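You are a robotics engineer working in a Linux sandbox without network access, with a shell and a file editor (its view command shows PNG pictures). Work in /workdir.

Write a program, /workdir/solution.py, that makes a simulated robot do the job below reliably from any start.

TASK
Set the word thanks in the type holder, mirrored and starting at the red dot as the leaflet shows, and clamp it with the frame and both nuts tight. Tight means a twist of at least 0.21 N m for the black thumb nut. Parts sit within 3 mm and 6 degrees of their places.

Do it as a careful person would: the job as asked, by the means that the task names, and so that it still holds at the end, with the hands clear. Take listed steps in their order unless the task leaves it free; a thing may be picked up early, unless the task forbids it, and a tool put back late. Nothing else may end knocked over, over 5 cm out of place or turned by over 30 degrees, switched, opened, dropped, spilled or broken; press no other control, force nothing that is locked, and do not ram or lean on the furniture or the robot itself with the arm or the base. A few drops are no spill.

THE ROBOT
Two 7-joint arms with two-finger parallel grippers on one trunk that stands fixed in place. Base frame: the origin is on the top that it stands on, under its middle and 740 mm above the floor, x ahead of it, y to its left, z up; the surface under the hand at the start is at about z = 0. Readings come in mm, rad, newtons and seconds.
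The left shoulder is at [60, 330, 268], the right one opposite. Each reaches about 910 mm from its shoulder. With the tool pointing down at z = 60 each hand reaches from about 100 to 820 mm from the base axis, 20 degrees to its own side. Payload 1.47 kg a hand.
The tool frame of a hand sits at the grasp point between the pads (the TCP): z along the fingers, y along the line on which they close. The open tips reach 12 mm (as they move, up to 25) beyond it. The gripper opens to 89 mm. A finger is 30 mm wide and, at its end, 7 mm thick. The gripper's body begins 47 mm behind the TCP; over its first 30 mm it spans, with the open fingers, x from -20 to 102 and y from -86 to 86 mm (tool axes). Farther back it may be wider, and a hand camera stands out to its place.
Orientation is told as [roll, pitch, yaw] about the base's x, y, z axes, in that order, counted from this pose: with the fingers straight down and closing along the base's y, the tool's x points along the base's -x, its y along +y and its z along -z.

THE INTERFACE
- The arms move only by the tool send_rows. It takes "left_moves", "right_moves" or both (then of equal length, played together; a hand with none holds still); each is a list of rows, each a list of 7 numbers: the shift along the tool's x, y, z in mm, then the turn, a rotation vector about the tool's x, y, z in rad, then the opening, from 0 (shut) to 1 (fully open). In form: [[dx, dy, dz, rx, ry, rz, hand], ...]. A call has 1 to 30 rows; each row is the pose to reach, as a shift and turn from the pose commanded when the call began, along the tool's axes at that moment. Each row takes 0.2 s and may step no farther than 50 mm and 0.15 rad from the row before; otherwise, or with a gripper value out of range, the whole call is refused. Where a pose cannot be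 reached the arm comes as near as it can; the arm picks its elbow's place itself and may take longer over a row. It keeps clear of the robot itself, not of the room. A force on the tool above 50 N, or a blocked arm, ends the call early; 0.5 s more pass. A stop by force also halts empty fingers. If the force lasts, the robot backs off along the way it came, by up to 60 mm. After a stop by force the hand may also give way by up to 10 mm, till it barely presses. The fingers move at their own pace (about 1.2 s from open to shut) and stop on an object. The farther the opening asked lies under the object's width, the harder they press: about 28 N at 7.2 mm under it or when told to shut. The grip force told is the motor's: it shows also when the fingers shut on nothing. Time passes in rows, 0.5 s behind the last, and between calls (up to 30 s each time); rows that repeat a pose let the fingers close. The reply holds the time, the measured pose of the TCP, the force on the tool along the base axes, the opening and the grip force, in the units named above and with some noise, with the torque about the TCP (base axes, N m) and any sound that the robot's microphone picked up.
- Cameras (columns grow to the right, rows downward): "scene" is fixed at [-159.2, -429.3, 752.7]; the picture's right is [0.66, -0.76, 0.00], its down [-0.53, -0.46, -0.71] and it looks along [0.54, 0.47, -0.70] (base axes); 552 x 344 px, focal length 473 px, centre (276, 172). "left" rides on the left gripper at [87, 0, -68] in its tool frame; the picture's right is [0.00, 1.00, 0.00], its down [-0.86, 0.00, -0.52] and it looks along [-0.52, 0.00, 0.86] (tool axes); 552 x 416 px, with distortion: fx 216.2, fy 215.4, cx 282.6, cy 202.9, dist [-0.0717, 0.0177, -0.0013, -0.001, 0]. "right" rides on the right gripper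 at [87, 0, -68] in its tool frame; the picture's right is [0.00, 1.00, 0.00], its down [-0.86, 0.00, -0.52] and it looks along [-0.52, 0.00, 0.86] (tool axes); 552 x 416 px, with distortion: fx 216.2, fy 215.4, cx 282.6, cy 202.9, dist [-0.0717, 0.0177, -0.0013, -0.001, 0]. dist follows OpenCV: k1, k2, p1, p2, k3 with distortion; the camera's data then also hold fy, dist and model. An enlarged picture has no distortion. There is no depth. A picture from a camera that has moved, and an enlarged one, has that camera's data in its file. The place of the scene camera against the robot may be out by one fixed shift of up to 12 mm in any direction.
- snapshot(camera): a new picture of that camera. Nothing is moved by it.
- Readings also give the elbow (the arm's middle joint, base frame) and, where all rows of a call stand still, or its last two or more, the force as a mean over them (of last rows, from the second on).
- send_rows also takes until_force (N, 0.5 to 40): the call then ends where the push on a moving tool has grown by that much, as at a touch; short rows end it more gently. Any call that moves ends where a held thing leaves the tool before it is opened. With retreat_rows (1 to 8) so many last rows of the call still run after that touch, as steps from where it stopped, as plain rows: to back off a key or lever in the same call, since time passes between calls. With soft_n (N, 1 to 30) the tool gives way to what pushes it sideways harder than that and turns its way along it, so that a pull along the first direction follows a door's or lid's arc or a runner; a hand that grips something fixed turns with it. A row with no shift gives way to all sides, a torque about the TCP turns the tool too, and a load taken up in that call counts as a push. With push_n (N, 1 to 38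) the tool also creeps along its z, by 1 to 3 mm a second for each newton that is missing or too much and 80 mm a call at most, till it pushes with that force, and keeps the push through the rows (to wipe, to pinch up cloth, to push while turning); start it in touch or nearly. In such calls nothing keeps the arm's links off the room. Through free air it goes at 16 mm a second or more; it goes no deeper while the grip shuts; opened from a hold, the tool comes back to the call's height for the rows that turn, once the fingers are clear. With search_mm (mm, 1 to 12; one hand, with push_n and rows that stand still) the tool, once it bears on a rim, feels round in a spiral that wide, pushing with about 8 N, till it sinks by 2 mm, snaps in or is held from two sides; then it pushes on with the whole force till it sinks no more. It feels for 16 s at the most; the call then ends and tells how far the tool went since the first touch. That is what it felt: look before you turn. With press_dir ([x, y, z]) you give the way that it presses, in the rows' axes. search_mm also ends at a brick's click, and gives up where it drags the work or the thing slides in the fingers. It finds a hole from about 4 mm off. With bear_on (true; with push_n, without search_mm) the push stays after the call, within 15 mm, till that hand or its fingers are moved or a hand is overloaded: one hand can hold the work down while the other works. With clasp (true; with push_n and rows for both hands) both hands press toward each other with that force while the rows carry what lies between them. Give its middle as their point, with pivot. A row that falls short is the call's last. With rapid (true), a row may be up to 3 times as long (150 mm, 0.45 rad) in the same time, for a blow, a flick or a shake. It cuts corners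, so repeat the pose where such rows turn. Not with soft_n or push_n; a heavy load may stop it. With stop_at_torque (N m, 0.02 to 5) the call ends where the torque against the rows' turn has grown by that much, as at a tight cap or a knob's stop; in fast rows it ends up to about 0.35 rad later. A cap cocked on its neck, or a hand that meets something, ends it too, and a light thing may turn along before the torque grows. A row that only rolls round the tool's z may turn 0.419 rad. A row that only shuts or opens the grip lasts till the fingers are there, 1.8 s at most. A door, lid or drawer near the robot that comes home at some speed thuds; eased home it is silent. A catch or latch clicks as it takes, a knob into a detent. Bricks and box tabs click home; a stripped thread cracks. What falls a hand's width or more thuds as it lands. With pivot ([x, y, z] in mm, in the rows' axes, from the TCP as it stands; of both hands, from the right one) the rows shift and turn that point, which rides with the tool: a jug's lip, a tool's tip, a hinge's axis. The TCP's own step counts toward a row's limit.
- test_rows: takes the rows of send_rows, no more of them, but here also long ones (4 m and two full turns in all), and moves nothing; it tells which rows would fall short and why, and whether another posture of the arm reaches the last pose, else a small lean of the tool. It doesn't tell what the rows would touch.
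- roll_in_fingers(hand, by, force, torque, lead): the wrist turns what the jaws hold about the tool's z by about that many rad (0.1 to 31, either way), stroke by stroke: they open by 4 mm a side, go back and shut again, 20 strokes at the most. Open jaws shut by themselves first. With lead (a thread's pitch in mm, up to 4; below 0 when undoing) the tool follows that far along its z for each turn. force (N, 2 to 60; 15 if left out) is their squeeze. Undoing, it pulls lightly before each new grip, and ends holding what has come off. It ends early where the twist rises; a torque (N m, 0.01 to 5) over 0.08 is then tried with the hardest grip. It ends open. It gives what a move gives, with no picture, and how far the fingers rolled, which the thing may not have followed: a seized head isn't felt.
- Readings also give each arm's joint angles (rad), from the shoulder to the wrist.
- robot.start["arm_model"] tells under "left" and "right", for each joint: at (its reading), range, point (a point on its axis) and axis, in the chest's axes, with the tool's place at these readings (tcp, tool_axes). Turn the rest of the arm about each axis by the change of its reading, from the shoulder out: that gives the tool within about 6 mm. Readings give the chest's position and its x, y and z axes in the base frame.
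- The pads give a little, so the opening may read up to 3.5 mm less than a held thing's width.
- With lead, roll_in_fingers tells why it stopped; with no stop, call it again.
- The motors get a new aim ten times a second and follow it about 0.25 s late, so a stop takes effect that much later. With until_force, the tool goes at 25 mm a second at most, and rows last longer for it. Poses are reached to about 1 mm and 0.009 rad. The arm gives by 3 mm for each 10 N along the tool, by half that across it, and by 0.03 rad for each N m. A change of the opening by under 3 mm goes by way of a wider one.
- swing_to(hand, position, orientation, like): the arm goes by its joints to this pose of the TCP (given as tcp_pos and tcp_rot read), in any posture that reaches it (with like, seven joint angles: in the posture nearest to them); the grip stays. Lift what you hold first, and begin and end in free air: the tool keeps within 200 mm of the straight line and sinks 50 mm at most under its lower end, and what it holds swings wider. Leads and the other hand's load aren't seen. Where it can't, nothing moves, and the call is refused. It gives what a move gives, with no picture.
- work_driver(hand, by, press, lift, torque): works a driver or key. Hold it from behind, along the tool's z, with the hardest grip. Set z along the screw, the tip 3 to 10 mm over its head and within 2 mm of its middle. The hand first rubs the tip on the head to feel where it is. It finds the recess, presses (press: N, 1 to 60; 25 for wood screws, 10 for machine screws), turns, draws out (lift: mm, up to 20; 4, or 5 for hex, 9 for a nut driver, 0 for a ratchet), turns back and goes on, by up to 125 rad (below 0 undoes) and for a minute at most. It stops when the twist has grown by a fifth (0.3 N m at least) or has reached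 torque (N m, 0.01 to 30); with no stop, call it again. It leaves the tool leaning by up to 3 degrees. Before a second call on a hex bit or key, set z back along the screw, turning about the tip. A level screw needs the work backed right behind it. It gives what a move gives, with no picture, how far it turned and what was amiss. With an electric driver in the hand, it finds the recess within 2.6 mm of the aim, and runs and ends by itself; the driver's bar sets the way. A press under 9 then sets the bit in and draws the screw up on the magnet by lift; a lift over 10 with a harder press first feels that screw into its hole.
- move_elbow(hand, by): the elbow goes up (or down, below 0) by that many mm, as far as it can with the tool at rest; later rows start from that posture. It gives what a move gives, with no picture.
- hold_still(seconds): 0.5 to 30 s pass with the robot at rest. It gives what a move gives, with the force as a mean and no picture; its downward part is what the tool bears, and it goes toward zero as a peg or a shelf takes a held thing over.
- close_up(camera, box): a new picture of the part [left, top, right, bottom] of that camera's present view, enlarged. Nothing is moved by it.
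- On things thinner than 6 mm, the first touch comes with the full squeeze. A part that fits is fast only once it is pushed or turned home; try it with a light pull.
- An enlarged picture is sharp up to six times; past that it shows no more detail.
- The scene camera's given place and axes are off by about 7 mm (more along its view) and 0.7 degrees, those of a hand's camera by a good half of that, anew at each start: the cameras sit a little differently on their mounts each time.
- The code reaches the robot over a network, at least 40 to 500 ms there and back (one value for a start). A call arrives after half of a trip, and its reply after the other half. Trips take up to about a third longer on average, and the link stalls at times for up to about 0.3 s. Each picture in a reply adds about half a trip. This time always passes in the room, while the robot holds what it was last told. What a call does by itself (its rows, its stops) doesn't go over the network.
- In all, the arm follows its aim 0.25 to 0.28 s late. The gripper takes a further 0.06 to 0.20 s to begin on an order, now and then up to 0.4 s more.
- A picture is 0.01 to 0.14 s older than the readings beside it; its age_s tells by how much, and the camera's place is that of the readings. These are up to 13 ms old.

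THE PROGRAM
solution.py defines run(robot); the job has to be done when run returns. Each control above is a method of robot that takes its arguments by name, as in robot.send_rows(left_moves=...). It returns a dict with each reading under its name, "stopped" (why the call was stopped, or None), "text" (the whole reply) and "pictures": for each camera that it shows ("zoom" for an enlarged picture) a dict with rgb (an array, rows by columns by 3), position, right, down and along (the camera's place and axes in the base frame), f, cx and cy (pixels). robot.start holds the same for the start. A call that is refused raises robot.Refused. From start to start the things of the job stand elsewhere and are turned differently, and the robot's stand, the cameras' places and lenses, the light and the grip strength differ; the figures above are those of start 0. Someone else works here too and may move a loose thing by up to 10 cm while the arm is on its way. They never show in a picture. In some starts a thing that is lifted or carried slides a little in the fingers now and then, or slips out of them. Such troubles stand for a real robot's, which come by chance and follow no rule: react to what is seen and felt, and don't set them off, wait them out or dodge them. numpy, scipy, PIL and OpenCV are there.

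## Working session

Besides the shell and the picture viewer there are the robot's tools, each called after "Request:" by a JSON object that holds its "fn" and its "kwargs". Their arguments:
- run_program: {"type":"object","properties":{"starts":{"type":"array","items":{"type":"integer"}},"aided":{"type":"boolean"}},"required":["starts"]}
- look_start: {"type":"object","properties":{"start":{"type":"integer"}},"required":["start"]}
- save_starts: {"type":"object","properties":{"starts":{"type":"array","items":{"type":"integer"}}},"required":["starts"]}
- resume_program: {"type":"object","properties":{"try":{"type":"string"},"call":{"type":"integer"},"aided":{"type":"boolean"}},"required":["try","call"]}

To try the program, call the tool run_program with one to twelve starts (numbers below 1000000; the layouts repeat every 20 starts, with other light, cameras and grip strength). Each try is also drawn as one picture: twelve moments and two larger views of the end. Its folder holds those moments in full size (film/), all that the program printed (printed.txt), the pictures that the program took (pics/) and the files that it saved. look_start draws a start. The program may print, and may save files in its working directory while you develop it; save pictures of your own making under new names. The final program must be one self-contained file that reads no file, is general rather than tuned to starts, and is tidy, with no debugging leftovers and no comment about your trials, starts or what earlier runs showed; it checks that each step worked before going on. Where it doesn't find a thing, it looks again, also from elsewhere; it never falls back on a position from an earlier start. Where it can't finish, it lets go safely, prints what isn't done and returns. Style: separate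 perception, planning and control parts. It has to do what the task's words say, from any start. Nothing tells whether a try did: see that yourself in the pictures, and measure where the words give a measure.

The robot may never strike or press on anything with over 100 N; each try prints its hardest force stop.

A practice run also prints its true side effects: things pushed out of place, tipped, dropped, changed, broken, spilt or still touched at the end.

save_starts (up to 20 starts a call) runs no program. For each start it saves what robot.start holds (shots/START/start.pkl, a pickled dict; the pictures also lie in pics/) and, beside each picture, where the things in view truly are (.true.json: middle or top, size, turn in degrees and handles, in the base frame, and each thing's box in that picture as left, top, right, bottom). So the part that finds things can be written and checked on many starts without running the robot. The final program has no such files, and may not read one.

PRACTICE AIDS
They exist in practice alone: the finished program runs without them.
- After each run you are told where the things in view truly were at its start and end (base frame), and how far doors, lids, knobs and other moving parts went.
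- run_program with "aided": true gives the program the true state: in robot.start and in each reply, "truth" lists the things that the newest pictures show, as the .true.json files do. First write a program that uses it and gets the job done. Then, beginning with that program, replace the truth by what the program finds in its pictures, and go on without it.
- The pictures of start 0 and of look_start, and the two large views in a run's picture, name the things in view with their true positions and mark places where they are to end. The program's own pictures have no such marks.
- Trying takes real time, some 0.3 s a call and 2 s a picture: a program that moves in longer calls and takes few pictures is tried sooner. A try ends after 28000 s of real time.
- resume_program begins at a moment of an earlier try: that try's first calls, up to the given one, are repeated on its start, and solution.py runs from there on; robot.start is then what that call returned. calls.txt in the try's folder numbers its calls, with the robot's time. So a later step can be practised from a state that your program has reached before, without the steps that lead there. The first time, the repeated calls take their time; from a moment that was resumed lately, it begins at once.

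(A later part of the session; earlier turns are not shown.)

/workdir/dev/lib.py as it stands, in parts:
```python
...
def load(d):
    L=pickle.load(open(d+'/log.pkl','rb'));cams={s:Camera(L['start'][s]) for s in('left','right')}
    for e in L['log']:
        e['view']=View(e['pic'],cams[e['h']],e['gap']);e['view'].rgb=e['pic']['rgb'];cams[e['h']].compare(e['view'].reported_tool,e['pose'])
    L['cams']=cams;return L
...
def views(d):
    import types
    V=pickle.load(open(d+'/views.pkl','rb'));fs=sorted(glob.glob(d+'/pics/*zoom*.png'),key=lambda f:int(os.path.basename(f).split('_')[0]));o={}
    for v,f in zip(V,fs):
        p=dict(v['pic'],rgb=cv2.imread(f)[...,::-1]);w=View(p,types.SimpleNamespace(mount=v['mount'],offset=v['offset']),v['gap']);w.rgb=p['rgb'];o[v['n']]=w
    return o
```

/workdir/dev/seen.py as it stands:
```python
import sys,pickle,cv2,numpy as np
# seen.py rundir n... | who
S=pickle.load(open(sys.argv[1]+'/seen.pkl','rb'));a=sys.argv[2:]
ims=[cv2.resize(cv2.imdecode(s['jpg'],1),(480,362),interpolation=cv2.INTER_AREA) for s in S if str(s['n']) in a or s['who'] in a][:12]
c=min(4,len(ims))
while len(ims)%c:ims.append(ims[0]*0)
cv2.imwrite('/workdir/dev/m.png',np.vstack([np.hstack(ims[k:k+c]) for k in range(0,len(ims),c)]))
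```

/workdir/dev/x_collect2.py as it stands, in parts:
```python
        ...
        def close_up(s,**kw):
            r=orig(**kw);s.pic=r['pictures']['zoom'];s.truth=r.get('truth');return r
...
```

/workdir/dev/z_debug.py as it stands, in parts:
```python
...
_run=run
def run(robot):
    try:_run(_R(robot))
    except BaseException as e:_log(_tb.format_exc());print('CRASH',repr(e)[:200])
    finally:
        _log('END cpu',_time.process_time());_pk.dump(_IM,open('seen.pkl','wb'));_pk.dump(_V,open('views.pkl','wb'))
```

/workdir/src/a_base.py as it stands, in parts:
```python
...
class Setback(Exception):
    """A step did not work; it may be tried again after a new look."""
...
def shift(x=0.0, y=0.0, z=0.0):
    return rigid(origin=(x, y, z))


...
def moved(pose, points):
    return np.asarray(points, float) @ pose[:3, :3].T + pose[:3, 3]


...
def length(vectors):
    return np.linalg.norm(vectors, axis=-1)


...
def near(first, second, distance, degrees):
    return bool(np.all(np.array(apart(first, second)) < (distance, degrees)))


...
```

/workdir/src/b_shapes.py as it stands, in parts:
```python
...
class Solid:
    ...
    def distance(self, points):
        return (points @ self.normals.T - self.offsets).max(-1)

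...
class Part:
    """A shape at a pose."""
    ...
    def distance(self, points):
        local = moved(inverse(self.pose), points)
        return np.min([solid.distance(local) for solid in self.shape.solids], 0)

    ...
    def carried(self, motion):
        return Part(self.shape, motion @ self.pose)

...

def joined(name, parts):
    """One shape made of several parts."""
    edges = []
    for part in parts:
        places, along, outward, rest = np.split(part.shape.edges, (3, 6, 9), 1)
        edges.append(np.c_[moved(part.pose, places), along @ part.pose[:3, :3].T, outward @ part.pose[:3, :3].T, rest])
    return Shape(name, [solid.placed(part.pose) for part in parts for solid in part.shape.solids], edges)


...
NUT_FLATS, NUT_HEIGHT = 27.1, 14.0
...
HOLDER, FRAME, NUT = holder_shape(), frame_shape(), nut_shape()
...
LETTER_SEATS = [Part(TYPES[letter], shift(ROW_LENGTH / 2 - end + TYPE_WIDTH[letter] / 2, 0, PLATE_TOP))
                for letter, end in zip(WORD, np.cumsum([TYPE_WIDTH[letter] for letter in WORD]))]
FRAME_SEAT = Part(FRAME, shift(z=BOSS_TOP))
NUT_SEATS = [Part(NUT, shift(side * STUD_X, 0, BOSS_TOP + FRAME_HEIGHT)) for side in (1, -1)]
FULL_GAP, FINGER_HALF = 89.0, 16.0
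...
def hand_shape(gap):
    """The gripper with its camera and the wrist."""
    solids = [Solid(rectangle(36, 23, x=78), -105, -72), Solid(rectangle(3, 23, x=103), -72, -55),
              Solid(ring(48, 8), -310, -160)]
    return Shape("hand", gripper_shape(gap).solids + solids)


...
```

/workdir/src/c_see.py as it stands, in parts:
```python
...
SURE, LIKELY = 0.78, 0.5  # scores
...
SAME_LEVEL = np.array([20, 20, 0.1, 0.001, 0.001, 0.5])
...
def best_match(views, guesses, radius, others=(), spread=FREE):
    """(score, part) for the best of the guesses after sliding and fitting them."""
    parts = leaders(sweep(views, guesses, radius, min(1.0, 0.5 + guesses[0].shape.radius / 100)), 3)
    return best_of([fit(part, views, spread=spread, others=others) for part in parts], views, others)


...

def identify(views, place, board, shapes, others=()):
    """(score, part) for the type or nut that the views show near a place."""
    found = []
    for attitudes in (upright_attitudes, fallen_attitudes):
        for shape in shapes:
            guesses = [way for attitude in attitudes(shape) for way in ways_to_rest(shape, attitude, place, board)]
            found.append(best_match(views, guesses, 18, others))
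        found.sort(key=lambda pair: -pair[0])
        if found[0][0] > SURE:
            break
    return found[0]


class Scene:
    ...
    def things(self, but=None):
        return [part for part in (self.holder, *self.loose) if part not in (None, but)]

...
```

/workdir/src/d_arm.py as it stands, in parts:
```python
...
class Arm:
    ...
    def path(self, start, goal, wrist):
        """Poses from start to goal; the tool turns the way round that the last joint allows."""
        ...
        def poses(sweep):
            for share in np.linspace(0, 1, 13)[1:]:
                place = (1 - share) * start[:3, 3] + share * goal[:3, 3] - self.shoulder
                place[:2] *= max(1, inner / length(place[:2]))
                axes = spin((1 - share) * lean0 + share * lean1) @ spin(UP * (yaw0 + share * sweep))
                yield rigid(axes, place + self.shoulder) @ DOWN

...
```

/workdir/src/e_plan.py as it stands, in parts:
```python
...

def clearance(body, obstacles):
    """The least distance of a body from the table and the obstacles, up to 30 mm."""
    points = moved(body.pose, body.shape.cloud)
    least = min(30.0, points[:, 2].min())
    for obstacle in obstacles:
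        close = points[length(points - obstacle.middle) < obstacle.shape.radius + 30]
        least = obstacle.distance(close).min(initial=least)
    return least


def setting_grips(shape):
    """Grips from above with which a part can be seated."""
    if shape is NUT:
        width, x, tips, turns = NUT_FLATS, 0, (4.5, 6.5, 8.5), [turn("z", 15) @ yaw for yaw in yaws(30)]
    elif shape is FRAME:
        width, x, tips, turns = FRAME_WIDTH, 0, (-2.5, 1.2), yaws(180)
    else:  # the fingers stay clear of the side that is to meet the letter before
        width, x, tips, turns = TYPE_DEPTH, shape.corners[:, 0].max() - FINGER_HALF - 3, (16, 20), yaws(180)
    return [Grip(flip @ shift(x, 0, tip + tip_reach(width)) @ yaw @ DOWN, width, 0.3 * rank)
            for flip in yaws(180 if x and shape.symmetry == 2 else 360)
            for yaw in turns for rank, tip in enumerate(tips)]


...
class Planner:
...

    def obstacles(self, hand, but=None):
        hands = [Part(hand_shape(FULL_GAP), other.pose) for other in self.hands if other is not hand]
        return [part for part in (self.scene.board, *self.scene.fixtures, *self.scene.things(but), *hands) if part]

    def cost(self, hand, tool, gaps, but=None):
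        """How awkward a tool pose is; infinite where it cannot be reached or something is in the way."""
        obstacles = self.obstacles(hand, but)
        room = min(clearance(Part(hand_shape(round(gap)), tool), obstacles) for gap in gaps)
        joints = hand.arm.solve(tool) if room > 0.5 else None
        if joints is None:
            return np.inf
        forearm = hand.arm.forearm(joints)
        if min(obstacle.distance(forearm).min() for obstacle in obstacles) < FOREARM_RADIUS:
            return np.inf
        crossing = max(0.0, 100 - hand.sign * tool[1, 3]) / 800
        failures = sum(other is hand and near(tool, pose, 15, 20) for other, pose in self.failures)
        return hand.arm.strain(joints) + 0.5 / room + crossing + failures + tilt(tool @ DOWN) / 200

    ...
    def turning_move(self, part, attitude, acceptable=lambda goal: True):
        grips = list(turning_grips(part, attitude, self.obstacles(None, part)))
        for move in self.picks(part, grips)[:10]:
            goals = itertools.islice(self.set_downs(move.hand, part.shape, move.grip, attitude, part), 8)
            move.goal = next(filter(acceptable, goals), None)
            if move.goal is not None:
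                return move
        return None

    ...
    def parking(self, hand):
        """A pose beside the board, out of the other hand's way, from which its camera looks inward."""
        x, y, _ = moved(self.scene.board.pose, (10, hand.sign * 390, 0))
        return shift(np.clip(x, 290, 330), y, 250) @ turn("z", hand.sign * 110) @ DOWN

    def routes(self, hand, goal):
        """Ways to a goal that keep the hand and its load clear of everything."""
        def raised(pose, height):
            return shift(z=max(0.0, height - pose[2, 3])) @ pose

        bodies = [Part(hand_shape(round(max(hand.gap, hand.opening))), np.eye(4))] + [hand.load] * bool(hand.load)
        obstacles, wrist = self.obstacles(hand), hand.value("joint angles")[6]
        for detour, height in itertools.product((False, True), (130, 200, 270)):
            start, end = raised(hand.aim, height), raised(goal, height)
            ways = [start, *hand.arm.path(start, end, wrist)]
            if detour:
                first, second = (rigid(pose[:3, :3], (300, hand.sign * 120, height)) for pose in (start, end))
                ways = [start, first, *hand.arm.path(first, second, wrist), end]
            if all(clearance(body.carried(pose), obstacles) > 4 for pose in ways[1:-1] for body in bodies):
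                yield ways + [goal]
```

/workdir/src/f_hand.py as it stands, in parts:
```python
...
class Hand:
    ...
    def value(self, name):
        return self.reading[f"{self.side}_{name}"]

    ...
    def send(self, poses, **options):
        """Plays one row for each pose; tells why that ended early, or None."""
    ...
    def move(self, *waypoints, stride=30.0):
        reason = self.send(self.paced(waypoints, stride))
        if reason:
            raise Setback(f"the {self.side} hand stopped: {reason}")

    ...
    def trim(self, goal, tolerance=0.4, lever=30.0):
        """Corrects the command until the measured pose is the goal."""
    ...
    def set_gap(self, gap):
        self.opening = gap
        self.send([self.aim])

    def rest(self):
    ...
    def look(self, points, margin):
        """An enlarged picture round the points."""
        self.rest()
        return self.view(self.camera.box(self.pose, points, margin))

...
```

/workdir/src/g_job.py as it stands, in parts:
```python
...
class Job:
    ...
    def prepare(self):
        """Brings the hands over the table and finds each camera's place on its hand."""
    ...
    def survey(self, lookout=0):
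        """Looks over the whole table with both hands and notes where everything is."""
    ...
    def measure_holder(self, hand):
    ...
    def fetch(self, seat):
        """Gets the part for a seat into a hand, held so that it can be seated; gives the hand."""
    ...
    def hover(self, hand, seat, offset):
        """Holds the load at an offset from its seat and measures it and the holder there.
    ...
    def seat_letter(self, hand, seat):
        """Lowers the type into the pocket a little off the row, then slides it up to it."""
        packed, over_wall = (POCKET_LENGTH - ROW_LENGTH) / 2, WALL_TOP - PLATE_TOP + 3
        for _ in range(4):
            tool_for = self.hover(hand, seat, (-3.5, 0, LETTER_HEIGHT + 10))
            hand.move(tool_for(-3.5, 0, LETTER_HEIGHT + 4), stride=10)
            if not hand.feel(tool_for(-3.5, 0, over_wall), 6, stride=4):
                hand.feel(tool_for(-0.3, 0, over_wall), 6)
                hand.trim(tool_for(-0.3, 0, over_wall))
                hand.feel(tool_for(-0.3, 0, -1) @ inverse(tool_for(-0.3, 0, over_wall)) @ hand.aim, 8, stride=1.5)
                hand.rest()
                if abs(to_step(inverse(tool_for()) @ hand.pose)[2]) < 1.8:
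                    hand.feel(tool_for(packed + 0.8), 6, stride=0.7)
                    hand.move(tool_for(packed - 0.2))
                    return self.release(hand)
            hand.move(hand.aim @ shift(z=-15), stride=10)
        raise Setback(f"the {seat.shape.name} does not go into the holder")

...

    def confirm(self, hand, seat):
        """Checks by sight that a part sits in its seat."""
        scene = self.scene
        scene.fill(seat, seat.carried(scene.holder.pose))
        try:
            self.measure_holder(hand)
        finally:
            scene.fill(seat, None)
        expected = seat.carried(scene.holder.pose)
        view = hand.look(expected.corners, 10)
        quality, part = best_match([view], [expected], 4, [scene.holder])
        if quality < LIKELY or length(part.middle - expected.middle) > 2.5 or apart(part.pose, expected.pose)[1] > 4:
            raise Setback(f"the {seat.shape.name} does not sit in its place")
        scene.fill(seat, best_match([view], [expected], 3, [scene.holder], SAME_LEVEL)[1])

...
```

```bash
cd /workdir; cat > dev/ed.py <<'EOF'
def rep(f,a,b):
    p='/workdir/'+(f if '/' in f else 'src/'+f);s=open(p).read()
    assert s.count(a)==1,(f,s.count(a),a[:60])
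    open(p,'w').write(s.replace(a,b))
def cut(f,a,b,new):
    "replace from a up to (not including) b; b=None: to the end"
    p='/workdir/'+(f if '/' in f else 'src/'+f);s=open(p).read()
    assert s.count(a)==1,(f,s.count(a),a[:60])
    i=s.index(a);j=len(s) if b is None else s.index(b,i+1)
    open(p,'w').write(s[:i]+new+s[j:])
EOF
python3 - <<'EOF'
import sys;sys.path.insert(0,'dev')
from ed import *
cut('e_plan.py','def clearance(','def setting_grips','')
rep('b_shapes.py','def joined(name, parts):','''def clearance(body, obstacles):
    """The least distance of a body from the table and the obstacles, up to 30 mm."""
    points = moved(body.pose, body.shape.cloud)
    least = min(30.0, points[:, 2].min())
    for obstacle in obstacles:
        close = points[length(points - obstacle.middle) < obstacle.shape.radius + 30]
        least = obstacle.distance(close).min(initial=least)
    return least


def joined(name, parts):''')
rep('c_see.py','def identify(views, place','''def grounded(part, eye, board):
    """One view tells depth poorly, so a part that nearly rests on the board or the table
    is slid along the line of sight until it does."""
    sight = part.middle - eye
    shares = np.linspace(-0.035, 0.035, 71)
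    rooms = np.array([clearance(part.carried(shift(*share * sight)), [board]) for share in shares])
    return part.carried(shift(*shares[np.argmax(rooms < 0)] * sight)) if rooms[0] > 0 > rooms[-1] else part


def identify(views, place''')
rep('c_see.py','''            break
    return found[0]
''','''            break
    return found[0][0], grounded(found[0][1], views[0].eye, board)
''')
cut('e_plan.py','    def obstacles(self','    def cost(','''    def obstacles(self, but=None, hands=()):
        """All things but one, and hands at the given poses."""
        hands = [Part(hand_shape(FULL_GAP), pose) for pose in hands]
        return [part for part in (self.scene.board, *self.scene.fixtures, *self.scene.things(but), *hands) if part]

''')
rep('e_plan.py','obstacles = self.obstacles(hand, but)','obstacles = self.obstacles(but, [self.parking(other) for other in self.hands if other is not hand])')
rep('e_plan.py','self.obstacles(None, part)','self.obstacles(part)')
rep('e_plan.py','''        obstacles, wrist = self.obstacles(hand), hand.value("joint angles")[6]
''','''        obstacles = self.obstacles(hands=[other.pose for other in self.hands if other is not hand])
        wrist = hand.value("joint angles")[6]
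''')
rep('f_hand.py','''        self.opening = gap
        self.send([self.aim])''','''        self.opening = gap
        if abs(self.gap - gap) > 1:
            self.send([self.aim])''')
rep('g_job.py','hand.trim(tool_for(-0.3, 0, over_wall))','hand.trim(tool_for(-0.3, 0, over_wall), 0.9)')
cut('g_job.py','    def confirm(','def run(','''    def seat_nut(self, hand, seat):
        tool_for = self.hover(hand, seat, (0, 0, NUT_HEIGHT + 18))
        hand.move(tool_for(z=NUT_HEIGHT + 3), stride=5)
        hand.trim(tool_for(z=NUT_HEIGHT + 3), 0.5)
        raise Setback("stop")

    def confirm(self, hand, seat):
        """Checks by sight that a part sits in its seat."""
        scene = self.scene
        scene.fill(seat, seat.carried(scene.holder.pose))
        try:
            self.measure_holder(hand)
        finally:
            scene.fill(seat, None)
        expected = seat.carried(scene.holder.pose)
        quality, part = best_match([hand.look(expected.corners, 10)], [expected], 3, [scene.holder], SAME_LEVEL)
        if quality < LIKELY or not near(part.pose, expected.pose, 2.5, 4):
            raise Setback(f"the {seat.shape.name} does not sit in its place")
        scene.fill(seat, part)

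    def fill(self, seat):
        hand = self.fetch(seat)
        {FRAME: self.seat_frame, NUT: self.seat_nut}.get(seat.shape, self.seat_letter)(hand, seat)
        self.confirm(hand, seat)

    def work(self):
        self.prepare()
        self.survey()
        for seat in (*LETTER_SEATS, FRAME_SEAT, *NUT_SEATS):
            self.fill(seat)


''')
EOF
dev/build.sh dev/z_debug.py
cat > dev/lg.sh <<'EOF'
#!/bin/bash
# lg.sh rundir from to : log lines by call number
awk -v a=$2 -v b=$3 '$1+0>=a && $1+0<=b' /workdir/runs/$1/log.txt | grep -v " rest<" | sed 's/  */ /g; s/\[ /[/g; s/array(//g' | cut -c1-${4:-170}
EOF
chmod +x dev/lg.sh
```

```text
1606 solution.py
```

Request:
{"fn": "run_program", "kwargs": {"starts": [0], "aided": true}}

```text
start 0: the program ran to its end; ended at 495 s after 309 calls; force stops 0; side effects: type nut0 is still touched; picture: runs/013_start0/film.png
truly, at the start (base frame, mm): type holder middle [322.0, 4.0, 30.0], turned -88.0 degrees; letter t type middle [357.0, 155.0, 25.0], turned 7.0 degrees; letter h type middle [266.0, -173.0, 25.0], turned 129.0 degrees; letter a type middle [288.0, 214.0, 25.0], turned 137.0 degrees; letter n type middle [331.0, -203.0, 25.0], turned 18.0 degrees; letter k type middle [422.0, 245.0, 25.0], turned -11.0 degrees; letter s type middle [221.0, 236.0, 25.0], turned -110.0 degrees; blue clamp frame middle [447.0, 8.0, 21.0], turned -88.0 degrees; black thumb nut middle [398.0, -148.0, 15.0], turned 16.0 degrees; black thumb nut middle [408.0, -269.0, 15.0], turned -13.0 degrees; type project board middle [362.0, 5.0, 9.0], turned -88.0 degrees; leaflet middle [639.0, -3.0, 133.0], turned -90.0 degrees
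truly, at the end (base frame, mm): type holder middle [322.0, 3.0, 30.0], turned -88.0 degrees; letter t type middle [324.0, -49.0, 37.0], turned -88.0 degrees; letter h type middle [324.0, -28.0, 37.0], turned 92.0 degrees; letter a type middle [322.0, -5.0, 37.0], turned -88.0 degrees; letter n type middle [322.0, 17.0, 37.0], turned 92.0 degrees; letter k type middle [322.0, 37.0, 37.0], turned -88.0 degrees; letter s type middle [320.0, 55.0, 37.0], turned -88.0 degrees; blue clamp frame middle [322.0, 4.0, 35.0], turned -88.0 degrees; black thumb nut middle [326.0, -98.0, 61.0], turned -59.0 degrees; black thumb nut middle [408.0, -269.0, 15.0], turned -13.0 degrees; type project board middle [362.0, 5.0, 9.0], turned -88.0 degrees; leaflet middle [639.0, -3.0, 133.0], turned -90.0 degrees
CRASH Setback('stop')
```

```bash
cd /workdir; grep -E "SEE|PLAN|SETB" runs/013_start0/log.txt | sed 's/  */ /g; s/\[ /[/g; s/array(//g; s/cpu [0-9.]*//' | sed -n '4,11p' | cut -c1-130; dev/lg.sh 013_start0 236 400 150
```

```text
31 SEE find_small_things letter S 0.94 [219.4 236.5 7.8 0.5 0.2 69.3] tilt 0.5  ('err', [-1.5, 0.5, -0.2]))
32 SEE find_small_things letter A 0.96 [287.3 213.7 7.9 -0.4 0.9 136.8] tilt 0.8  ('err', [-0.7, -0. , -0.1]))
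33 SEE find_small_things letter K 0.96 [420.7 245.3 7.9 1.2 0.1 -10.9] tilt 1.2  ('err', [-1.3, -0. , -0.1]))
34 SEE find_small_things letter T 0.96 [355.6 154.8 8. -0.4 0.8 6.9] tilt 0.9  ('err', [-1.1, -0. , -0. ]))
35 SEE find_small_things nut 0.85 [408.3 -269.5 8.8 -3.4 -1.3 -13.4] tilt 3.6  ('err', [0.2, -0.1, 0.8]))
36 SEE find_small_things nut 0.82 [399. -148.1 8.1 0.1 -1.4 16.2] tilt 1.4  ('err', [0.9, -0.1, 0.1]))
37 SEE find_small_things letter H 0.94 [266.1 -173.5 8.1 0.7 -0.4 129. ] tilt 0.7  ('err', [0.2, -0.6, 0.1]))
38 SEE find_small_things letter N 0.97 [330. -203.2 8.2 -0.2 0.2 17.8] tilt 0.2  ('err', [-1. , -0.1, 0.2]))
236 374 feel<seat_letter r [319.1 69.7 69.3] F [0.1 1.5 -1.2] Tz -0.01 gap 21.9 28.0 j 
237 375 feel<seat_letter r [319.9 66.6 69.3] F [0.7 0.7 -0.5] Tz -0.01 gap 21.9 27.9 j 
239 378 move<trim r [319.8 65.4 70.7] F [0.9 -0.6 -1.7] Tz -0.03 gap 21.9 27.8 j 
241 382 feel<seat_letter r [320.4 65.8 59.8] F [-0.6 -0.9 2.6] Tz -0.01 gap 21.9 27.5 j 
243 385 feel<seat_letter r [320.3 65.8 59.8] F [2.2 0.7 2.6] Tz 0.03 gap 21.9 27.9 j 
244 386 move<seat_letter r [320.1 65.6 59.8] F [1.8 1.2 3.3] Tz -0.01 gap 21.9 28.8 j 
245 388 set_gap<release r [319.9 65.5 59.8] F [0.5 0.2 -0.1] Tz 0.03 gap 34.5 0.1 j 
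246 390 move<release r [319.4 65.6 128.3] F [0.8 0.1 -0.8] Tz 0.01 gap 34.5 0.3 j 
248 SEE measure_holder holder 0.78 [-0. -0.4 0. -0. -0. 0. ] tilt 0.0 cpu 0.3 ('err', [0. , -0.4, 1. ]))
249 SEE confirm letter S 0.96 [-52.3 -0. 12. -0. -0. 0.2] tilt 0.0 cpu 0.0 ('err', [0.3, -0.1, -0. ]))
249 PLAN frame [447. 6.9 17.3] left cost 0.71 w 44.0 weak 0.30 tooltilt 1 None cpu 0.6
251 399 move<travel r [332.2 -383.1 248.5] F [0.1 0.1 -0.1] Tz 0.02 gap 34.5 0.0 j [-0.1 2.6 -1.4] 
253 403 move<travel l [446.6 8.2 110.8] F [-0.4 0.4 -0.7] Tz 0.03 gap 54.3 0.0 j [0.5 2.1 -0.7] 
255 SEE inspect frame 0.92 [447.2 8.3 18.9 -0.2 0.6 91.5] tilt 0.6 cpu 0.1 ('err', [0.2, 1.3, 0.4]))
256 407 move<pick l [448.8 9. 72.6] F [0. 0.4 0.4] Tz 0.02 gap 54.3 0.0 j 
258 410 move<trim l [447.6 8.7 71.6] F [0.2 0.2 0.5] Tz 0.01 gap 54.3 0.1 j 
260 413 feel<pick l [447.2 8.3 44.6] F [-0.3 0.2 0.1] Tz -0.02 gap 54.3 0.0 j 
262 416 move<trim l [447.5 8.5 43.6] F [0.7 -0.3 -0.4] Tz -0.04 gap 54.3 0.1 j 
264 419 set_gap<pick l [447.4 8.5 43.7] F [-0.2 1.1 0.7] Tz 0.0 gap 44.3 28.1 j 
265 421 move<pick l [447. 8.2 73.3] F [-0.3 -0.2 -1.3] Tz 0.02 gap 44.3 28.3 j 
267 424 move<travel l [323. 2.5 90.7] F [0. -1. -1.6] Tz -0.01 gap 44.3 27.8 j [0.6 2.4 -0.6] 
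269 SEE measure_load frame 0.88 [1.9 -0.1 25.5 0.2 -0.9 0. ] tilt 1.0 cpu 0.1 ('err', [0.4, -1.3, 0.6]))
270 SEE measure_holder holder 0.88 [0.1 0.4 0.1 -0. 0.1 -0.1] tilt 0.1 cpu 0.2 ('err', [0.4, -0.5, 1.1]))
271 429 move<seat_frame l [323.1 4.8 84. ] F [1. 0.4 -0.9] Tz 0.01 gap 44.3 28.1 j 
273 432 move<trim l [322.6 4.2 83. ] F [0.2 0.6 -0.3] Tz 0.0 gap 44.3 27.7 j 
275 434 move<trim l [322.6 4.2 83. ] F [-0.2 -0.8 0.2] Tz 0.0 gap 44.3 27.7 j 
277 437 move<trim l [322.6 5.3 82.5] F [0. 0.4 -1.4] Tz 0.03 gap 44.3 27.9 j 
279 440 move<trim l [322. 5.1 83.1] F [-0.1 -1. 0.1] Tz 0.0 gap 44.3 27.7 j 
281 442 move<trim l [321.8 5. 82.8] F [0.2 -0.2 -1.6] Tz -0.01 gap 44.3 27.8 j 
282 448 feel<seat_frame l [322.5 5.1 57.7] F [-0.5 -0.7 1.8] Tz 0.01 gap 44.3 27.6 j 
284 451 set_gap<release l [322.1 5.3 56.5] F [-0.2 -0.2 0.1] Tz -0.02 gap 56.4 0.1 j 
285 453 move<release l [321.8 6.4 126.4] F [-0.5 -0.9 -0.4] Tz 0.05 gap 56.4 0.1 j 
287 SEE measure_holder holder 0.79 [-0.4 0. -0. 0. -0. 0.2] tilt 0.0 cpu 0.3 ('err', [0.4, -0.1, 1.1]))
288 SEE confirm frame 0.84 [-1.9 0. 24. -0. -0. 0. ] tilt 0.0 cpu 0.1 ('err', [0.4, 0.8, -0.4]))
288 PLAN nut [398.9 -148.1 15.1] right cost 0.25 w 27.1 weak 0.00 tooltilt 1 None cpu 3.7
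290 464 move<travel l [330.3 398.1 251.1] F [0.6 0.1 0.5] Tz -0.01 gap 56.4 0.1 j [-0.1 2.6 -1.4] 
292 468 move<travel r [397.6 -147.8 105.5] F [0.3 0.3 0.3] Tz -0.03 gap 37.0 0.0 j [0.6 2.5 0.4] 
294 SEE inspect nut 0.88 [398.2 -148.1 8.3 -0.2 -1.1 16.4] tilt 1.1 cpu 0.1 ('err', [0.1, -0.1, 0.3]))
295 472 move<pick r [397.6 -148.1 64.1] F [-1.1 -1.1 0.2] Tz -0.01 gap 37.0 0.1 j 
297 476 feel<pick r [398.2 -148. 36.5] F [0.7 0.3 -0.5] Tz 0.02 gap 37.0 0.0 j 
299 479 set_gap<pick r [399.2 -147.2 36. ] F [-0.4 0.1 1.1] Tz -0.02 gap 27.4 28.0 j 
300 481 move<pick r [398.2 -147.5 65.4] F [0.1 0.2 -0.5] Tz -0.01 gap 27.4 28.2 j 
302 486 move<travel r [327.5 -97.8 96. ] F [0.2 -0.2 -0.1] Tz 0.01 gap 27.4 28.3 j [1. 2.6 1.7] 
304 SEE measure_load nut 0.60 [-1.1 0.5 28.3 -0.9 3.2 164.3] tilt 2.3 cpu 0.0 ('err', [-0.7, 1.2, 0.6]))
305 SEE measure_holder holder 0.81 [0.1 -0.2 -0. 0. -0. 0.1] tilt 0.0 cpu 0.3 ('err', [0.3, -0.1, 1.1]))
306 490 move<seat_nut r [326.4 -97.8 82.1] F [0.1 -0.6 -0.2] Tz 0.0 gap 27.4 28.0 j 
308 493 move<trim r [325.6 -98.4 82.1] F [0.3 -0.7 -0.6] Tz 0.0 gap 27.4 28.5 j 
309 SETBACK stop
```

```bash
cd /workdir; python3 - <<'EOF'
import pickle
S=pickle.load(open('runs/013_start0/seen.pkl','rb'))
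import os
os.system('python3 dev/seen.py runs/013_start0 '+' '.join(str(s['n']) for s in S[-8:]))
EOF
```

```text
(no output)
```

View /workdir/dev/m.png

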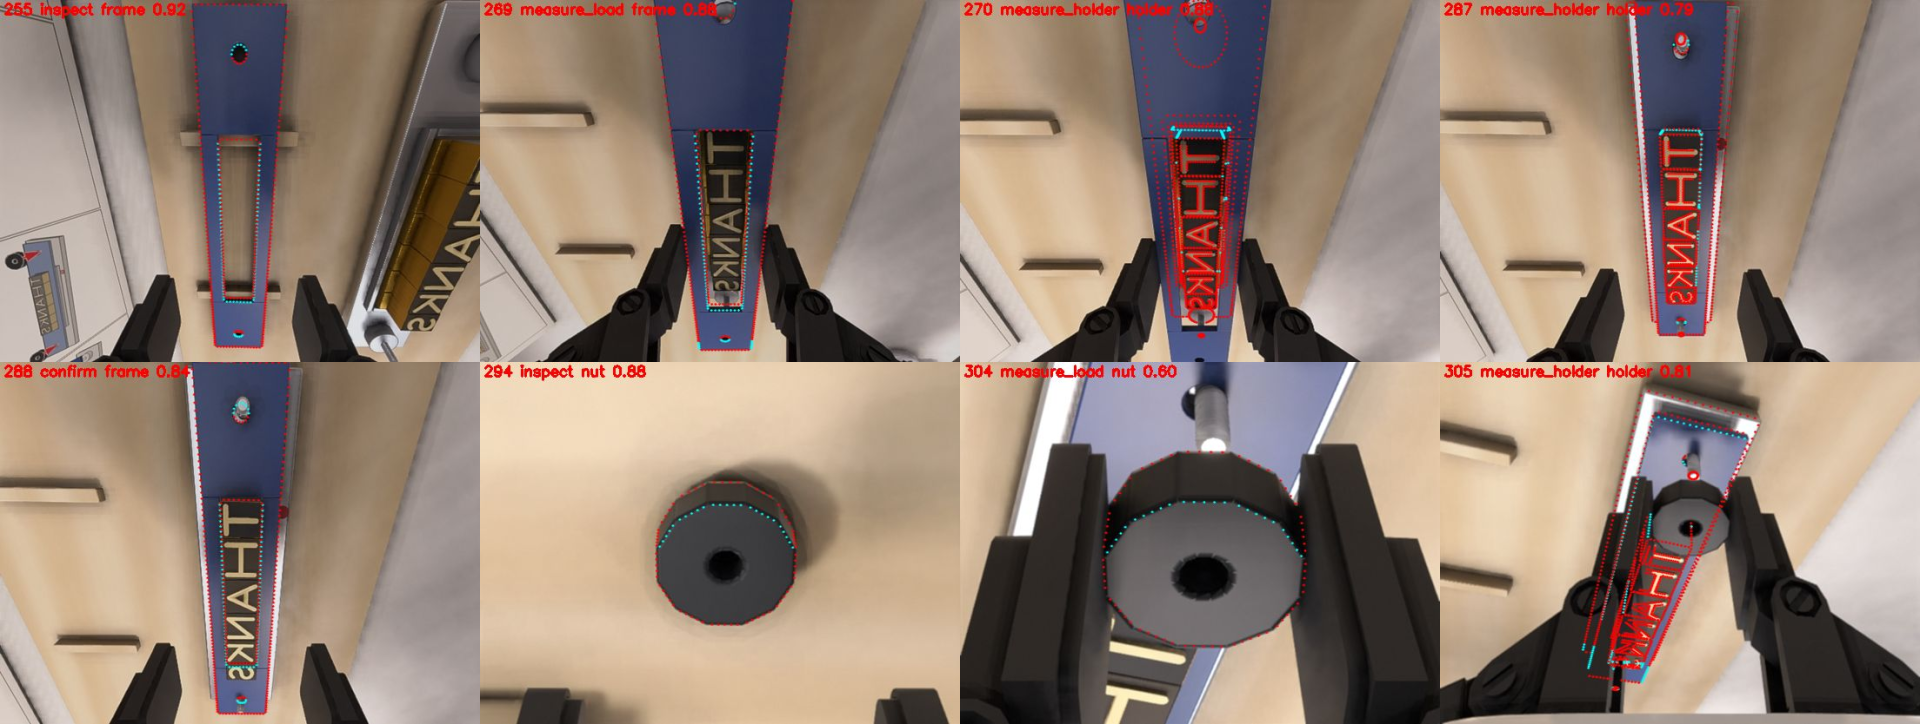

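```bash
cd /workdir; tail -3 runs/013_start0/calls.txt | cut -c1-200; cat > solution.py <<'EOF'
import numpy as np
def show(t,r):
    ex=[l for l in r['text'].split('\n') if not l.startswith(('left','right_','chest','clock'))]
    print(t,'%.0f'%r['clock'],r['right_tcp_pos'],r['right_tcp_rot'],'F',r['right_force'],'T',r['right_wrist_torque'],'gap',r['right_finger_gap'],r['right_grip_force'],' | '.join(ex)[:700],[ (x['centre'],{k:v for k,v in x.items() if k not in('centre','name','box','size')}) for x in r.get('truth',[]) if 'nut' in x['name'] and x['centre'][2]>30])
def run(robot):
    g=15/89
    r=robot.send_rows(right_moves=[[0,0,k*0.7,0,0,0,g] for k in range(1,20)],until_force=5);show('down',r)
    r=robot.hold_still(seconds=0.5);show('hold',r)
    robot.close_up(camera='right',box=[200,150,370,290])
    for k in range(3):
        r=robot.roll_in_fingers(hand='right',by=31,torque=0.3,lead=1.0);show('roll',r)
        r=robot.close_up(camera='right',box=[200,150,370,290]);print([x for x in r.get('truth',[]) if 'nut' in x['name']][:1])
EOF
```

```text
307 491.9 s hold_still
308 493.1 s send_rows
309 494.6 s hold_still
```

Request:
{"fn": "resume_program", "kwargs": {"try": "013_start0", "call": 309, "aided": true}}

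```text
start 0: the program ran to its end; ended at 663 s after 9 calls; force stops 0; side effects: none; picture: runs/014_start0/film.png
truly, at the start (base frame, mm): type holder middle [322.0, 4.0, 30.0], turned -88.0 degrees; letter t type middle [357.0, 155.0, 25.0], turned 7.0 degrees; letter h type middle [266.0, -173.0, 25.0], turned 129.0 degrees; letter a type middle [288.0, 214.0, 25.0], turned 137.0 degrees; letter n type middle [331.0, -203.0, 25.0], turned 18.0 degrees; letter k type middle [422.0, 245.0, 25.0], turned -11.0 degrees; letter s type middle [221.0, 236.0, 25.0], turned -110.0 degrees; blue clamp frame middle [447.0, 8.0, 21.0], turned -88.0 degrees; black thumb nut middle [398.0, -148.0, 15.0], turned 16.0 degrees; black thumb nut middle [408.0, -269.0, 15.0], turned -13.0 degrees; type project board middle [362.0, 5.0, 9.0], turned -88.0 degrees; leaflet middle [639.0, -3.0, 133.0], turned -90.0 degrees
truly, at the end (base frame, mm): type holder middle [322.0, 3.0, 30.0], turned -88.0 degrees; letter t type middle [324.0, -49.0, 37.0], turned -88.0 degrees; letter h type middle [324.0, -28.0, 37.0], turned 92.0 degrees; letter a type middle [322.0, -5.0, 37.0], turned -88.0 degrees; letter n type middle [322.0, 17.0, 37.0], turned 92.0 degrees; letter k type middle [322.0, 37.0, 37.0], turned -88.0 degrees; letter s type middle [321.0, 55.0, 37.0], turned -88.0 degrees; blue clamp frame middle [322.0, 4.0, 35.0], turned -88.0 degrees; black thumb nut middle [325.0, -97.0, 44.0], turned -141.0 degrees; black thumb nut middle [408.0, -269.0, 15.0], turned -13.0 degrees; type project board middle [362.0, 5.0, 9.0], turned -88.0 degrees; leaflet middle [639.0, -3.0, 133.0], turned -90.0 degrees
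down 497 [325.4, -97.4, 78.2] [-0.038, 0.006, 1.855] F [0.1, 0.2, 0.9] T [-0.02, 0.03, 0.02] gap 27.3 28.2 right joints allow a turn about the tool's z of: [1.745, -5.061] | stopped in row 8 (right hand): the force on the tool changed by as much as was asked; the commanded pose now lies on the row's line, as far along as the tool got [([326.0, -97.0, 57.0], {'yaw': -59.0, 'tilt': 2, 'foot_top_z': [50.0, 65.0]})]
hold 499 [325.4, -97.4, 78.2] [-0.038, 0.006, 1.855] F [0.1, -0.9, 0.2] T [-0.02, 0.02, 0.01] gap 27.3 27.9  [([326.0, -97.0, 57.0], {'yaw': -59.0, 'tilt': 2, 'foot_top_z': [50.0, 65.0]})]
roll 562 [324.1, -96.5, 74.8] [-0.019, -0.033, 0.443] F [-0.5, 0.3, -0.2] T [-0.01, 0.02, 0.01] gap 41.3 0.1 fingers rolled: 17.104 | strokes: 6 [([325.0, -97.0, 47.0], {'yaw': 41.0, 'tilt': 0, 'foot_top_z': [40.0, 54.0]})]
[{'name': 'black thumb nut', 'centre': [325.0, -97.0, 47.0], 'size': [28.0, 28.0, 14.0], 'yaw': 41.0, 'tilt': 0, 'foot_top_z': [40.0, 54.0]}]
roll 625 [324.8, -96.4, 71.8] [-0.016, -0.024, 0.426] F [-0.5, -0.3, 0.8] T [-0.06, 0.03, 0.02] gap 41.3 0.1 fingers rolled: 15.708 | strokes: 6 [([325.0, -97.0, 45.0], {'yaw': -140.0, 'tilt': 0, 'foot_top_z': [38.0, 52.0]})]
[{'name': 'black thumb nut', 'centre': [325.0, -97.0, 45.0], 'size': [28.0, 28.0, 14.0], 'yaw': -140.0, 'tilt': 0, 'foot_top_z': [38.0, 52.0]}]
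roll 662 [324.7, -97.4, 70.4] [-0.023, 0.005, 1.464] F [-0.6, 0.0, -0.2] T [0.0, 0.0, -0.01] gap 41.3 0.2 fingers rolled: 5.411 | strokes: 4 | stopped: the twist at the wrist rose to the torque asked for [([325.0, -97.0, 44.0], {'yaw': -141.0, 'tilt': 0, 'foot_top_z': [37.0, 51.0]})]
[{'name': 'black thumb nut', 'centre': [325.0, -97.0, 44.0], 'size': [28.0, 28.0, 14.0], 'yaw': -141.0, 'tilt': 0, 'foot_top_z': [37.0, 51.0]}]
```

```bash
cd /workdir; cat > solution.py <<'EOF'
import numpy as np
def show(t,r):
    ex=[l for l in r['text'].split('\n') if not l.startswith(('left','right','chest','clock'))]
    print(t,'%.0f'%r['clock'],r['right_tcp_pos'],r['right_tcp_rot'],'F',r['right_force'],'T',r['right_wrist_torque'][2],'gap',r['right_finger_gap'],' | '.join(ex)[:700],[ (x['centre'],x['yaw']) for x in r.get('truth',[]) if 'nut' in x['name'] and x['centre'][2]>30 or 'holder' in x['name']])
def run(robot):
    g=15/89
    r=robot.send_rows(right_moves=[[1.5,1.5,1,0,0,0,g]]);show('off',r)
    r=robot.send_rows(right_moves=[[0,0,0,0,0,0,g]]*10,push_n=8,search_mm=4);show('search',r);print({k:v for k,v in r.items() if not k.startswith(('left','right_','chest','text','pict','truth'))})
    for k in range(3):
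        r=robot.roll_in_fingers(hand='right',by=20,torque=0.3,lead=1.0);show('roll',r)
        if r['stopped']:break
    print({k:v for k,v in r.items() if not k.startswith(('left','right_','chest','text','pict','truth'))})
    for t in (0.3,0.4,0.5,0.65):
        r=robot.roll_in_fingers(hand='right',by=1,torque=t,lead=1.0);show('roll %.2f'%t,r)
EOF
```

```text
(no output)
```

Request:
{"fn": "resume_program", "kwargs": {"try": "013_start0", "call": 309, "aided": true}}

```text
start 0: the program ran to its end; ended at 714 s after 9 calls; force stops 0; side effects: none; picture: runs/015_start0/film.png
truly, at the start (base frame, mm): type holder middle [322.0, 4.0, 30.0], turned -88.0 degrees; letter t type middle [357.0, 155.0, 25.0], turned 7.0 degrees; letter h type middle [266.0, -173.0, 25.0], turned 129.0 degrees; letter a type middle [288.0, 214.0, 25.0], turned 137.0 degrees; letter n type middle [331.0, -203.0, 25.0], turned 18.0 degrees; letter k type middle [422.0, 245.0, 25.0], turned -11.0 degrees; letter s type middle [221.0, 236.0, 25.0], turned -110.0 degrees; blue clamp frame middle [447.0, 8.0, 21.0], turned -88.0 degrees; black thumb nut middle [398.0, -148.0, 15.0], turned 16.0 degrees; black thumb nut middle [408.0, -269.0, 15.0], turned -13.0 degrees; type project board middle [362.0, 5.0, 9.0], turned -88.0 degrees; leaflet middle [639.0, -3.0, 133.0], turned -90.0 degrees
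truly, at the end (base frame, mm): type holder middle [322.0, 3.0, 30.0], turned -88.0 degrees; letter t type middle [324.0, -50.0, 37.0], turned -88.0 degrees; letter h type middle [323.0, -29.0, 37.0], turned 92.0 degrees; letter a type middle [322.0, -5.0, 37.0], turned -88.0 degrees; letter n type middle [322.0, 17.0, 37.0], turned 92.0 degrees; letter k type middle [322.0, 37.0, 37.0], turned -88.0 degrees; letter s type middle [321.0, 55.0, 37.0], turned -88.0 degrees; blue clamp frame middle [322.0, 4.0, 35.0], turned -88.0 degrees; black thumb nut middle [325.0, -97.0, 44.0], turned -86.0 degrees; black thumb nut middle [408.0, -269.0, 15.0], turned -13.0 degrees; type project board middle [362.0, 5.0, 9.0], turned -88.0 degrees; leaflet middle [639.0, -3.0, 133.0], turned -90.0 degrees
off 496 [324.1, -99.7, 80.8] [-0.04, 0.006, 1.853] F [0.3, 0.1, 0.4] T 0.02 gap 27.3  [([322.0, 3.0, 30.0], -88.0), ([325.0, -100.0, 60.0], -59.0)]
search 502 [324.6, -96.9, 71.0] [-0.028, 0.009, 1.855] F [0.8, 1.0, 1.0] T -0.03 gap 27.3 the right tool went since the first touch: [-0.3, 2.6, -7.9] | stopped in row 10 (right hand): it sank and bears again, or is held from two sides; the commanded pose is now the measured one [([322.0, 3.0, 30.0], -88.0), ([325.0, -97.0, 50.0], -59.0)]
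{'stopped': 'stopped in row 10 (right hand): it sank and bears again, or is held from two sides; the commanded pose is now the measured one', 'clock': 501.8, "right joints allow a turn about the tool's z of": [1.745, -5.061], 'the right tool went since the first touch': [-0.3, 2.6, -7.9], 'stopped in row 10 (right hand)': 'it sank and bears again, or is held from two sides; the commanded pose is now the measured one'}
roll 564 [324.6, -96.0, 68.4] [-0.011, -0.021, 0.445] F [0.2, -0.2, 0.5] T 0.02 gap 40.9 fingers rolled: 17.104 | strokes: 6 [([322.0, 3.0, 30.0], -88.0), ([325.0, -97.0, 47.0], 41.0)]
roll 627 [324.7, -96.6, 66.6] [-0.005, -0.014, 0.431] F [-0.3, 0.3, -0.7] T -0.01 gap 40.9 fingers rolled: 15.708 | strokes: 6 [([322.0, 3.0, 30.0], -88.0), ([325.0, -97.0, 45.0], -140.0)]
roll 663 [325.7, -97.2, 66.1] [-0.005, 0.012, 2.468] F [0.3, -0.8, -0.2] T -0.01 gap 40.9 fingers rolled: 4.957 | strokes: 4 | stopped: the twist at the wrist rose to the torque asked for [([322.0, 3.0, 30.0], -88.0), ([325.0, -97.0, 44.0], -84.0)]
{'stopped': 'the twist at the wrist rose to the torque asked for', 'clock': 662.9, 'fingers rolled': 4.957, 'strokes': 4}
roll 0.30 675 [325.5, -97.0, 66.0] [-0.004, 0.014, 2.412] F [-0.3, -0.5, -0.8] T 0.01 gap 40.9 fingers rolled: 0.017 | strokes: 2 | stopped: the twist at the wrist rose to the torque asked for [([322.0, 3.0, 30.0], -88.0), ([325.0, -97.0, 44.0], -84.0)]
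roll 0.40 684 [325.2, -97.0, 65.9] [-0.016, 0.003, 1.419] F [0.5, 0.4, 0.4] T -0.02 gap 40.9 fingers rolled: 0.995 | strokes: 1 [([322.0, 3.0, 30.0], -88.0), ([325.0, -97.0, 44.0], -85.0)]
roll 0.50 698 [324.6, -97.0, 65.4] [-0.014, 0.003, 1.206] F [-0.5, -0.8, 0.9] T -0.01 gap 41.7 fingers rolled: 0.995 | strokes: 1 [([322.0, 3.0, 30.0], -88.0), ([325.0, -97.0, 44.0], -86.0)]
roll 0.65 713 [324.3, -96.4, 65.6] [-0.009, 0.011, 1.278] F [0.2, -0.3, 0.6] T -0.03 gap 41.6 fingers rolled: 0.995 | strokes: 2 [([322.0, 3.0, 30.0], -88.0), ([325.0, -97.0, 44.0], -86.0)]
```

```bash
cd /workdir; tail -9 runs/015_start0/calls.txt; cat > solution.py <<'EOF'
import numpy as np
def run(robot):
    r=robot.send_rows(right_moves=[[0,0,0,0,0,0,0]]);print(r['right_finger_gap'],r['right_grip_force'],r['right_wrist_torque'])
    for k in range(3):
        r=robot.hold_still(seconds=2);print('hold',r['right_wrist_torque'],r['right_force'])
    for k in range(22):
        d=0.01 if k<8 else 0.04
        r=robot.send_rows(right_moves=[[0,0,0,0,0,d,0]]);t=r['right_wrist_torque'][2]
        r=robot.hold_still(seconds=1)
        print(r['right_tcp_rot'][2],t,r['right_wrist_torque'][2],r['right_finger_gap'],r['right_grip_force'],[x['yaw'] for x in r.get('truth',[]) if 'nut' in x['name'] and x['centre'][2]>30 or 'holder' in x['name']],r.get('sound',''))
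EOF
```

```text
310 495.8 s send_rows
311 501.8 s send_rows
312 564.3 s roll_in_fingers
313 626.7 s roll_in_fingers
314 662.9 s roll_in_fingers
315 675.2 s roll_in_fingers
316 683.6 s roll_in_fingers
317 698.0 s roll_in_fingers
318 713.3 s roll_in_fingers
```

Request:
{"fn": "resume_program", "kwargs": {"try": "015_start0", "call": 314, "aided": true}}

```text
start 0: the program ran to its end; ended at 744 s after 48 calls; force stops 0; side effects: type nut0 is still touched; picture: runs/016_start0/film.png
truly, at the start (base frame, mm): type holder middle [322.0, 4.0, 30.0], turned -88.0 degrees; letter t type middle [357.0, 155.0, 25.0], turned 7.0 degrees; letter h type middle [266.0, -173.0, 25.0], turned 129.0 degrees; letter a type middle [288.0, 214.0, 25.0], turned 137.0 degrees; letter n type middle [331.0, -203.0, 25.0], turned 18.0 degrees; letter k type middle [422.0, 245.0, 25.0], turned -11.0 degrees; letter s type middle [221.0, 236.0, 25.0], turned -110.0 degrees; blue clamp frame middle [447.0, 8.0, 21.0], turned -88.0 degrees; black thumb nut middle [398.0, -148.0, 15.0], turned 16.0 degrees; black thumb nut middle [408.0, -269.0, 15.0], turned -13.0 degrees; type project board middle [362.0, 5.0, 9.0], turned -88.0 degrees; leaflet middle [639.0, -3.0, 133.0], turned -90.0 degrees
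truly, at the end (base frame, mm): type holder middle [322.0, 3.0, 30.0], turned -89.0 degrees; letter t type middle [324.0, -49.0, 37.0], turned -89.0 degrees; letter h type middle [324.0, -28.0, 37.0], turned 91.0 degrees; letter a type middle [322.0, -5.0, 37.0], turned -88.0 degrees; letter n type middle [322.0, 17.0, 37.0], turned 92.0 degrees; letter k type middle [322.0, 37.0, 37.0], turned -88.0 degrees; blue clamp frame middle [323.0, 4.0, 35.0], turned -88.0 degrees; black thumb nut middle [325.0, -97.0, 44.0], turned -88.0 degrees; black thumb nut middle [408.0, -269.0, 15.0], turned -13.0 degrees; type project board middle [362.0, 5.0, 9.0], turned -88.0 degrees; leaflet middle [639.0, -3.0, 133.0], turned -90.0 degrees
26.9 27.7 [0.07, 0.04, 0.02]
hold [-0.01, -0.05, -0.01] [0.7, 0.1, 0.4]
hold [-0.08, 0.02, -0.03] [0.1, 0.6, -0.3]
hold [0.04, 0.05, 0.05] [0.6, 1.0, -0.3]
2.463 0.15 0.05 26.9 27.7 [-88.0, -84.0] 
2.456 0.26 0.06 27.3 27.9 [-88.0, -84.0] 
2.449 0.17 0.09 27.3 27.9 [-88.0, -84.0] 
2.433 0.23 0.07 27.3 28.1 [-88.0, -84.0] 
2.428 0.28 0.1 27.3 28.5 [-88.0, -84.0] 
2.414 0.33 0.09 27.3 27.4 [-88.0, -85.0] 
2.407 0.25 0.16 27.3 28.5 [-88.0, -85.0] 
2.4 0.3 0.14 27.3 28.2 [-89.0, -85.0] 
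2.361 0.38 0.18 27.5 27.9 [-89.0, -86.0] 
2.318 0.25 0.12 27.5 27.9 [-89.0, -86.0] 
2.274 0.35 0.15 27.5 27.7 [-89.0, -86.0] 
2.236 0.32 0.03 28.0 28.0 [-89.0, -87.0] 
2.199 0.29 0.12 28.0 27.6 [-89.0, -87.0] 
2.157 0.17 0.06 28.0 27.8 [-89.0, -87.0] 
2.114 0.21 0.04 28.0 27.9 [-89.0, -87.0] 
2.075 0.17 0.09 28.0 28.0 [-89.0, -87.0] 
2.033 0.15 0.01 27.5 27.6 [-89.0, -87.0] 
1.996 0.09 0.04 27.5 28.0 [-89.0, -87.0] 
1.949 0.04 -0.19 26.9 27.4 [-89.0, -87.0] 
1.916 0.17 0.06 26.9 28.4 [-89.0, -87.0] 
1.875 0.26 0.01 26.9 27.7 [-89.0, -87.0] 
1.836 0.38 0.2 26.9 27.9 [-89.0, -88.0]
```

```bash
cd /workdir; cat > solution.py <<'EOF'
import numpy as np
def run(robot):
    def y(r):return [x['yaw'] for x in r.get('truth',[]) if 'nut' in x['name'] and x['centre'][2]>30 or 'holder' in x['name']]
    for t,d in ((0.25,.01),(0.3,.01),(0.35,.01),(0.4,.01),(0.4,.03),(0.5,.03),(0.6,.06)):
        r=robot.send_rows(right_moves=[[0,0,0,0,0,0,0]]);a=r['right_tcp_rot'][2];y0=y(r)[1]
        r=robot.send_rows(right_moves=[[0,0,0,0,0,d*k,0] for k in range(1,int(0.18/d)+1)],stop_at_torque=t)
        b=r['right_tcp_rot'][2]
        print(t,d,'%.3f'%(a-b),r['right_wrist_torque'][2],r['right_finger_gap'],y(r),(r['stopped'] or '')[:90],[robot.hold_still(seconds=.5)['right_wrist_torque'][2] for _ in range(3)])
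        robot.send_rows(right_moves=[[0,0,0,0,0,0,.42]]);robot.send_rows(right_moves=[[0,0,0,0,0,b-a+np.radians(y0-y(r)[1]),.42]])
    print([robot.hold_still(seconds=.5)['right_wrist_torque'][2] for _ in range(12)])
EOF
```

```text
(no output)
```

Request:
{"fn": "resume_program", "kwargs": {"try": "015_start0", "call": 314, "aided": true}}

```text
start 0: the program ran to its end; ended at 763 s after 61 calls; force stops 0; side effects: none; picture: runs/017_start0/film.png
truly, at the start (base frame, mm): type holder middle [322.0, 4.0, 30.0], turned -88.0 degrees; letter t type middle [357.0, 155.0, 25.0], turned 7.0 degrees; letter h type middle [266.0, -173.0, 25.0], turned 129.0 degrees; letter a type middle [288.0, 214.0, 25.0], turned 137.0 degrees; letter n type middle [331.0, -203.0, 25.0], turned 18.0 degrees; letter k type middle [422.0, 245.0, 25.0], turned -11.0 degrees; letter s type middle [221.0, 236.0, 25.0], turned -110.0 degrees; blue clamp frame middle [447.0, 8.0, 21.0], turned -88.0 degrees; black thumb nut middle [398.0, -148.0, 15.0], turned 16.0 degrees; black thumb nut middle [408.0, -269.0, 15.0], turned -13.0 degrees; type project board middle [362.0, 5.0, 9.0], turned -88.0 degrees; leaflet middle [639.0, -3.0, 133.0], turned -90.0 degrees
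truly, at the end (base frame, mm): type holder middle [322.0, 3.0, 30.0], turned -89.0 degrees; letter t type middle [324.0, -49.0, 37.0], turned -89.0 degrees; letter h type middle [324.0, -28.0, 37.0], turned 91.0 degrees; letter a type middle [322.0, -5.0, 37.0], turned -88.0 degrees; letter n type middle [322.0, 17.0, 37.0], turned 92.0 degrees; letter k type middle [322.0, 37.0, 37.0], turned -88.0 degrees; letter s type middle [321.0, 55.0, 37.0], turned -88.0 degrees; blue clamp frame middle [322.0, 4.0, 35.0], turned -88.0 degrees; black thumb nut middle [325.0, -97.0, 44.0], turned -87.0 degrees; black thumb nut middle [408.0, -269.0, 15.0], turned -13.0 degrees; type project board middle [362.0, 5.0, 9.0], turned -88.0 degrees; leaflet middle [639.0, -3.0, 133.0], turned -90.0 degrees
0.25 0.01 0.012 -0.11 27.3 [-88.0, -84.0] stopped in row 4 (right hand): the torque grew by the amount asked; the commanded pose is  [-0.1, 0.02, -0.04]
0.3 0.01 0.040 -0.08 27.1 [-88.0, -84.0] stopped in row 6 (right hand): the torque grew by the amount asked; the commanded pose is  [-0.1, 0.06, 0.11]
0.35 0.01 0.058 0.04 27.2 [-88.0, -84.0] stopped in row 8 (right hand): the torque grew by the amount asked; the commanded pose is  [0.07, 0.03, 0.01]
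0.4 0.01 0.100 0.04 27.0 [-88.0, -85.0] stopped in row 13 (right hand): the torque grew by the amount asked; the commanded pose is [0.08, 0.14, 0.11]
0.4 0.03 0.082 -0.09 27.1 [-88.0, -86.0] stopped in row 4 (right hand): the torque grew by the amount asked; the commanded pose is  [-0.04, 0.12, 0.01]
0.5 0.03 0.168 0.36 27.5 [-89.0, -86.0]  [0.12, 0.11, 0.1]
0.6 0.06 0.169 0.34 27.5 [-89.0, -87.0]  [0.11, 0.01, 0.1]
[-0.03, -0.02, 0.04, 0.0, 0.01, 0.0, -0.03, -0.02, 0.01, -0.02, 0.03, 0.01]
```

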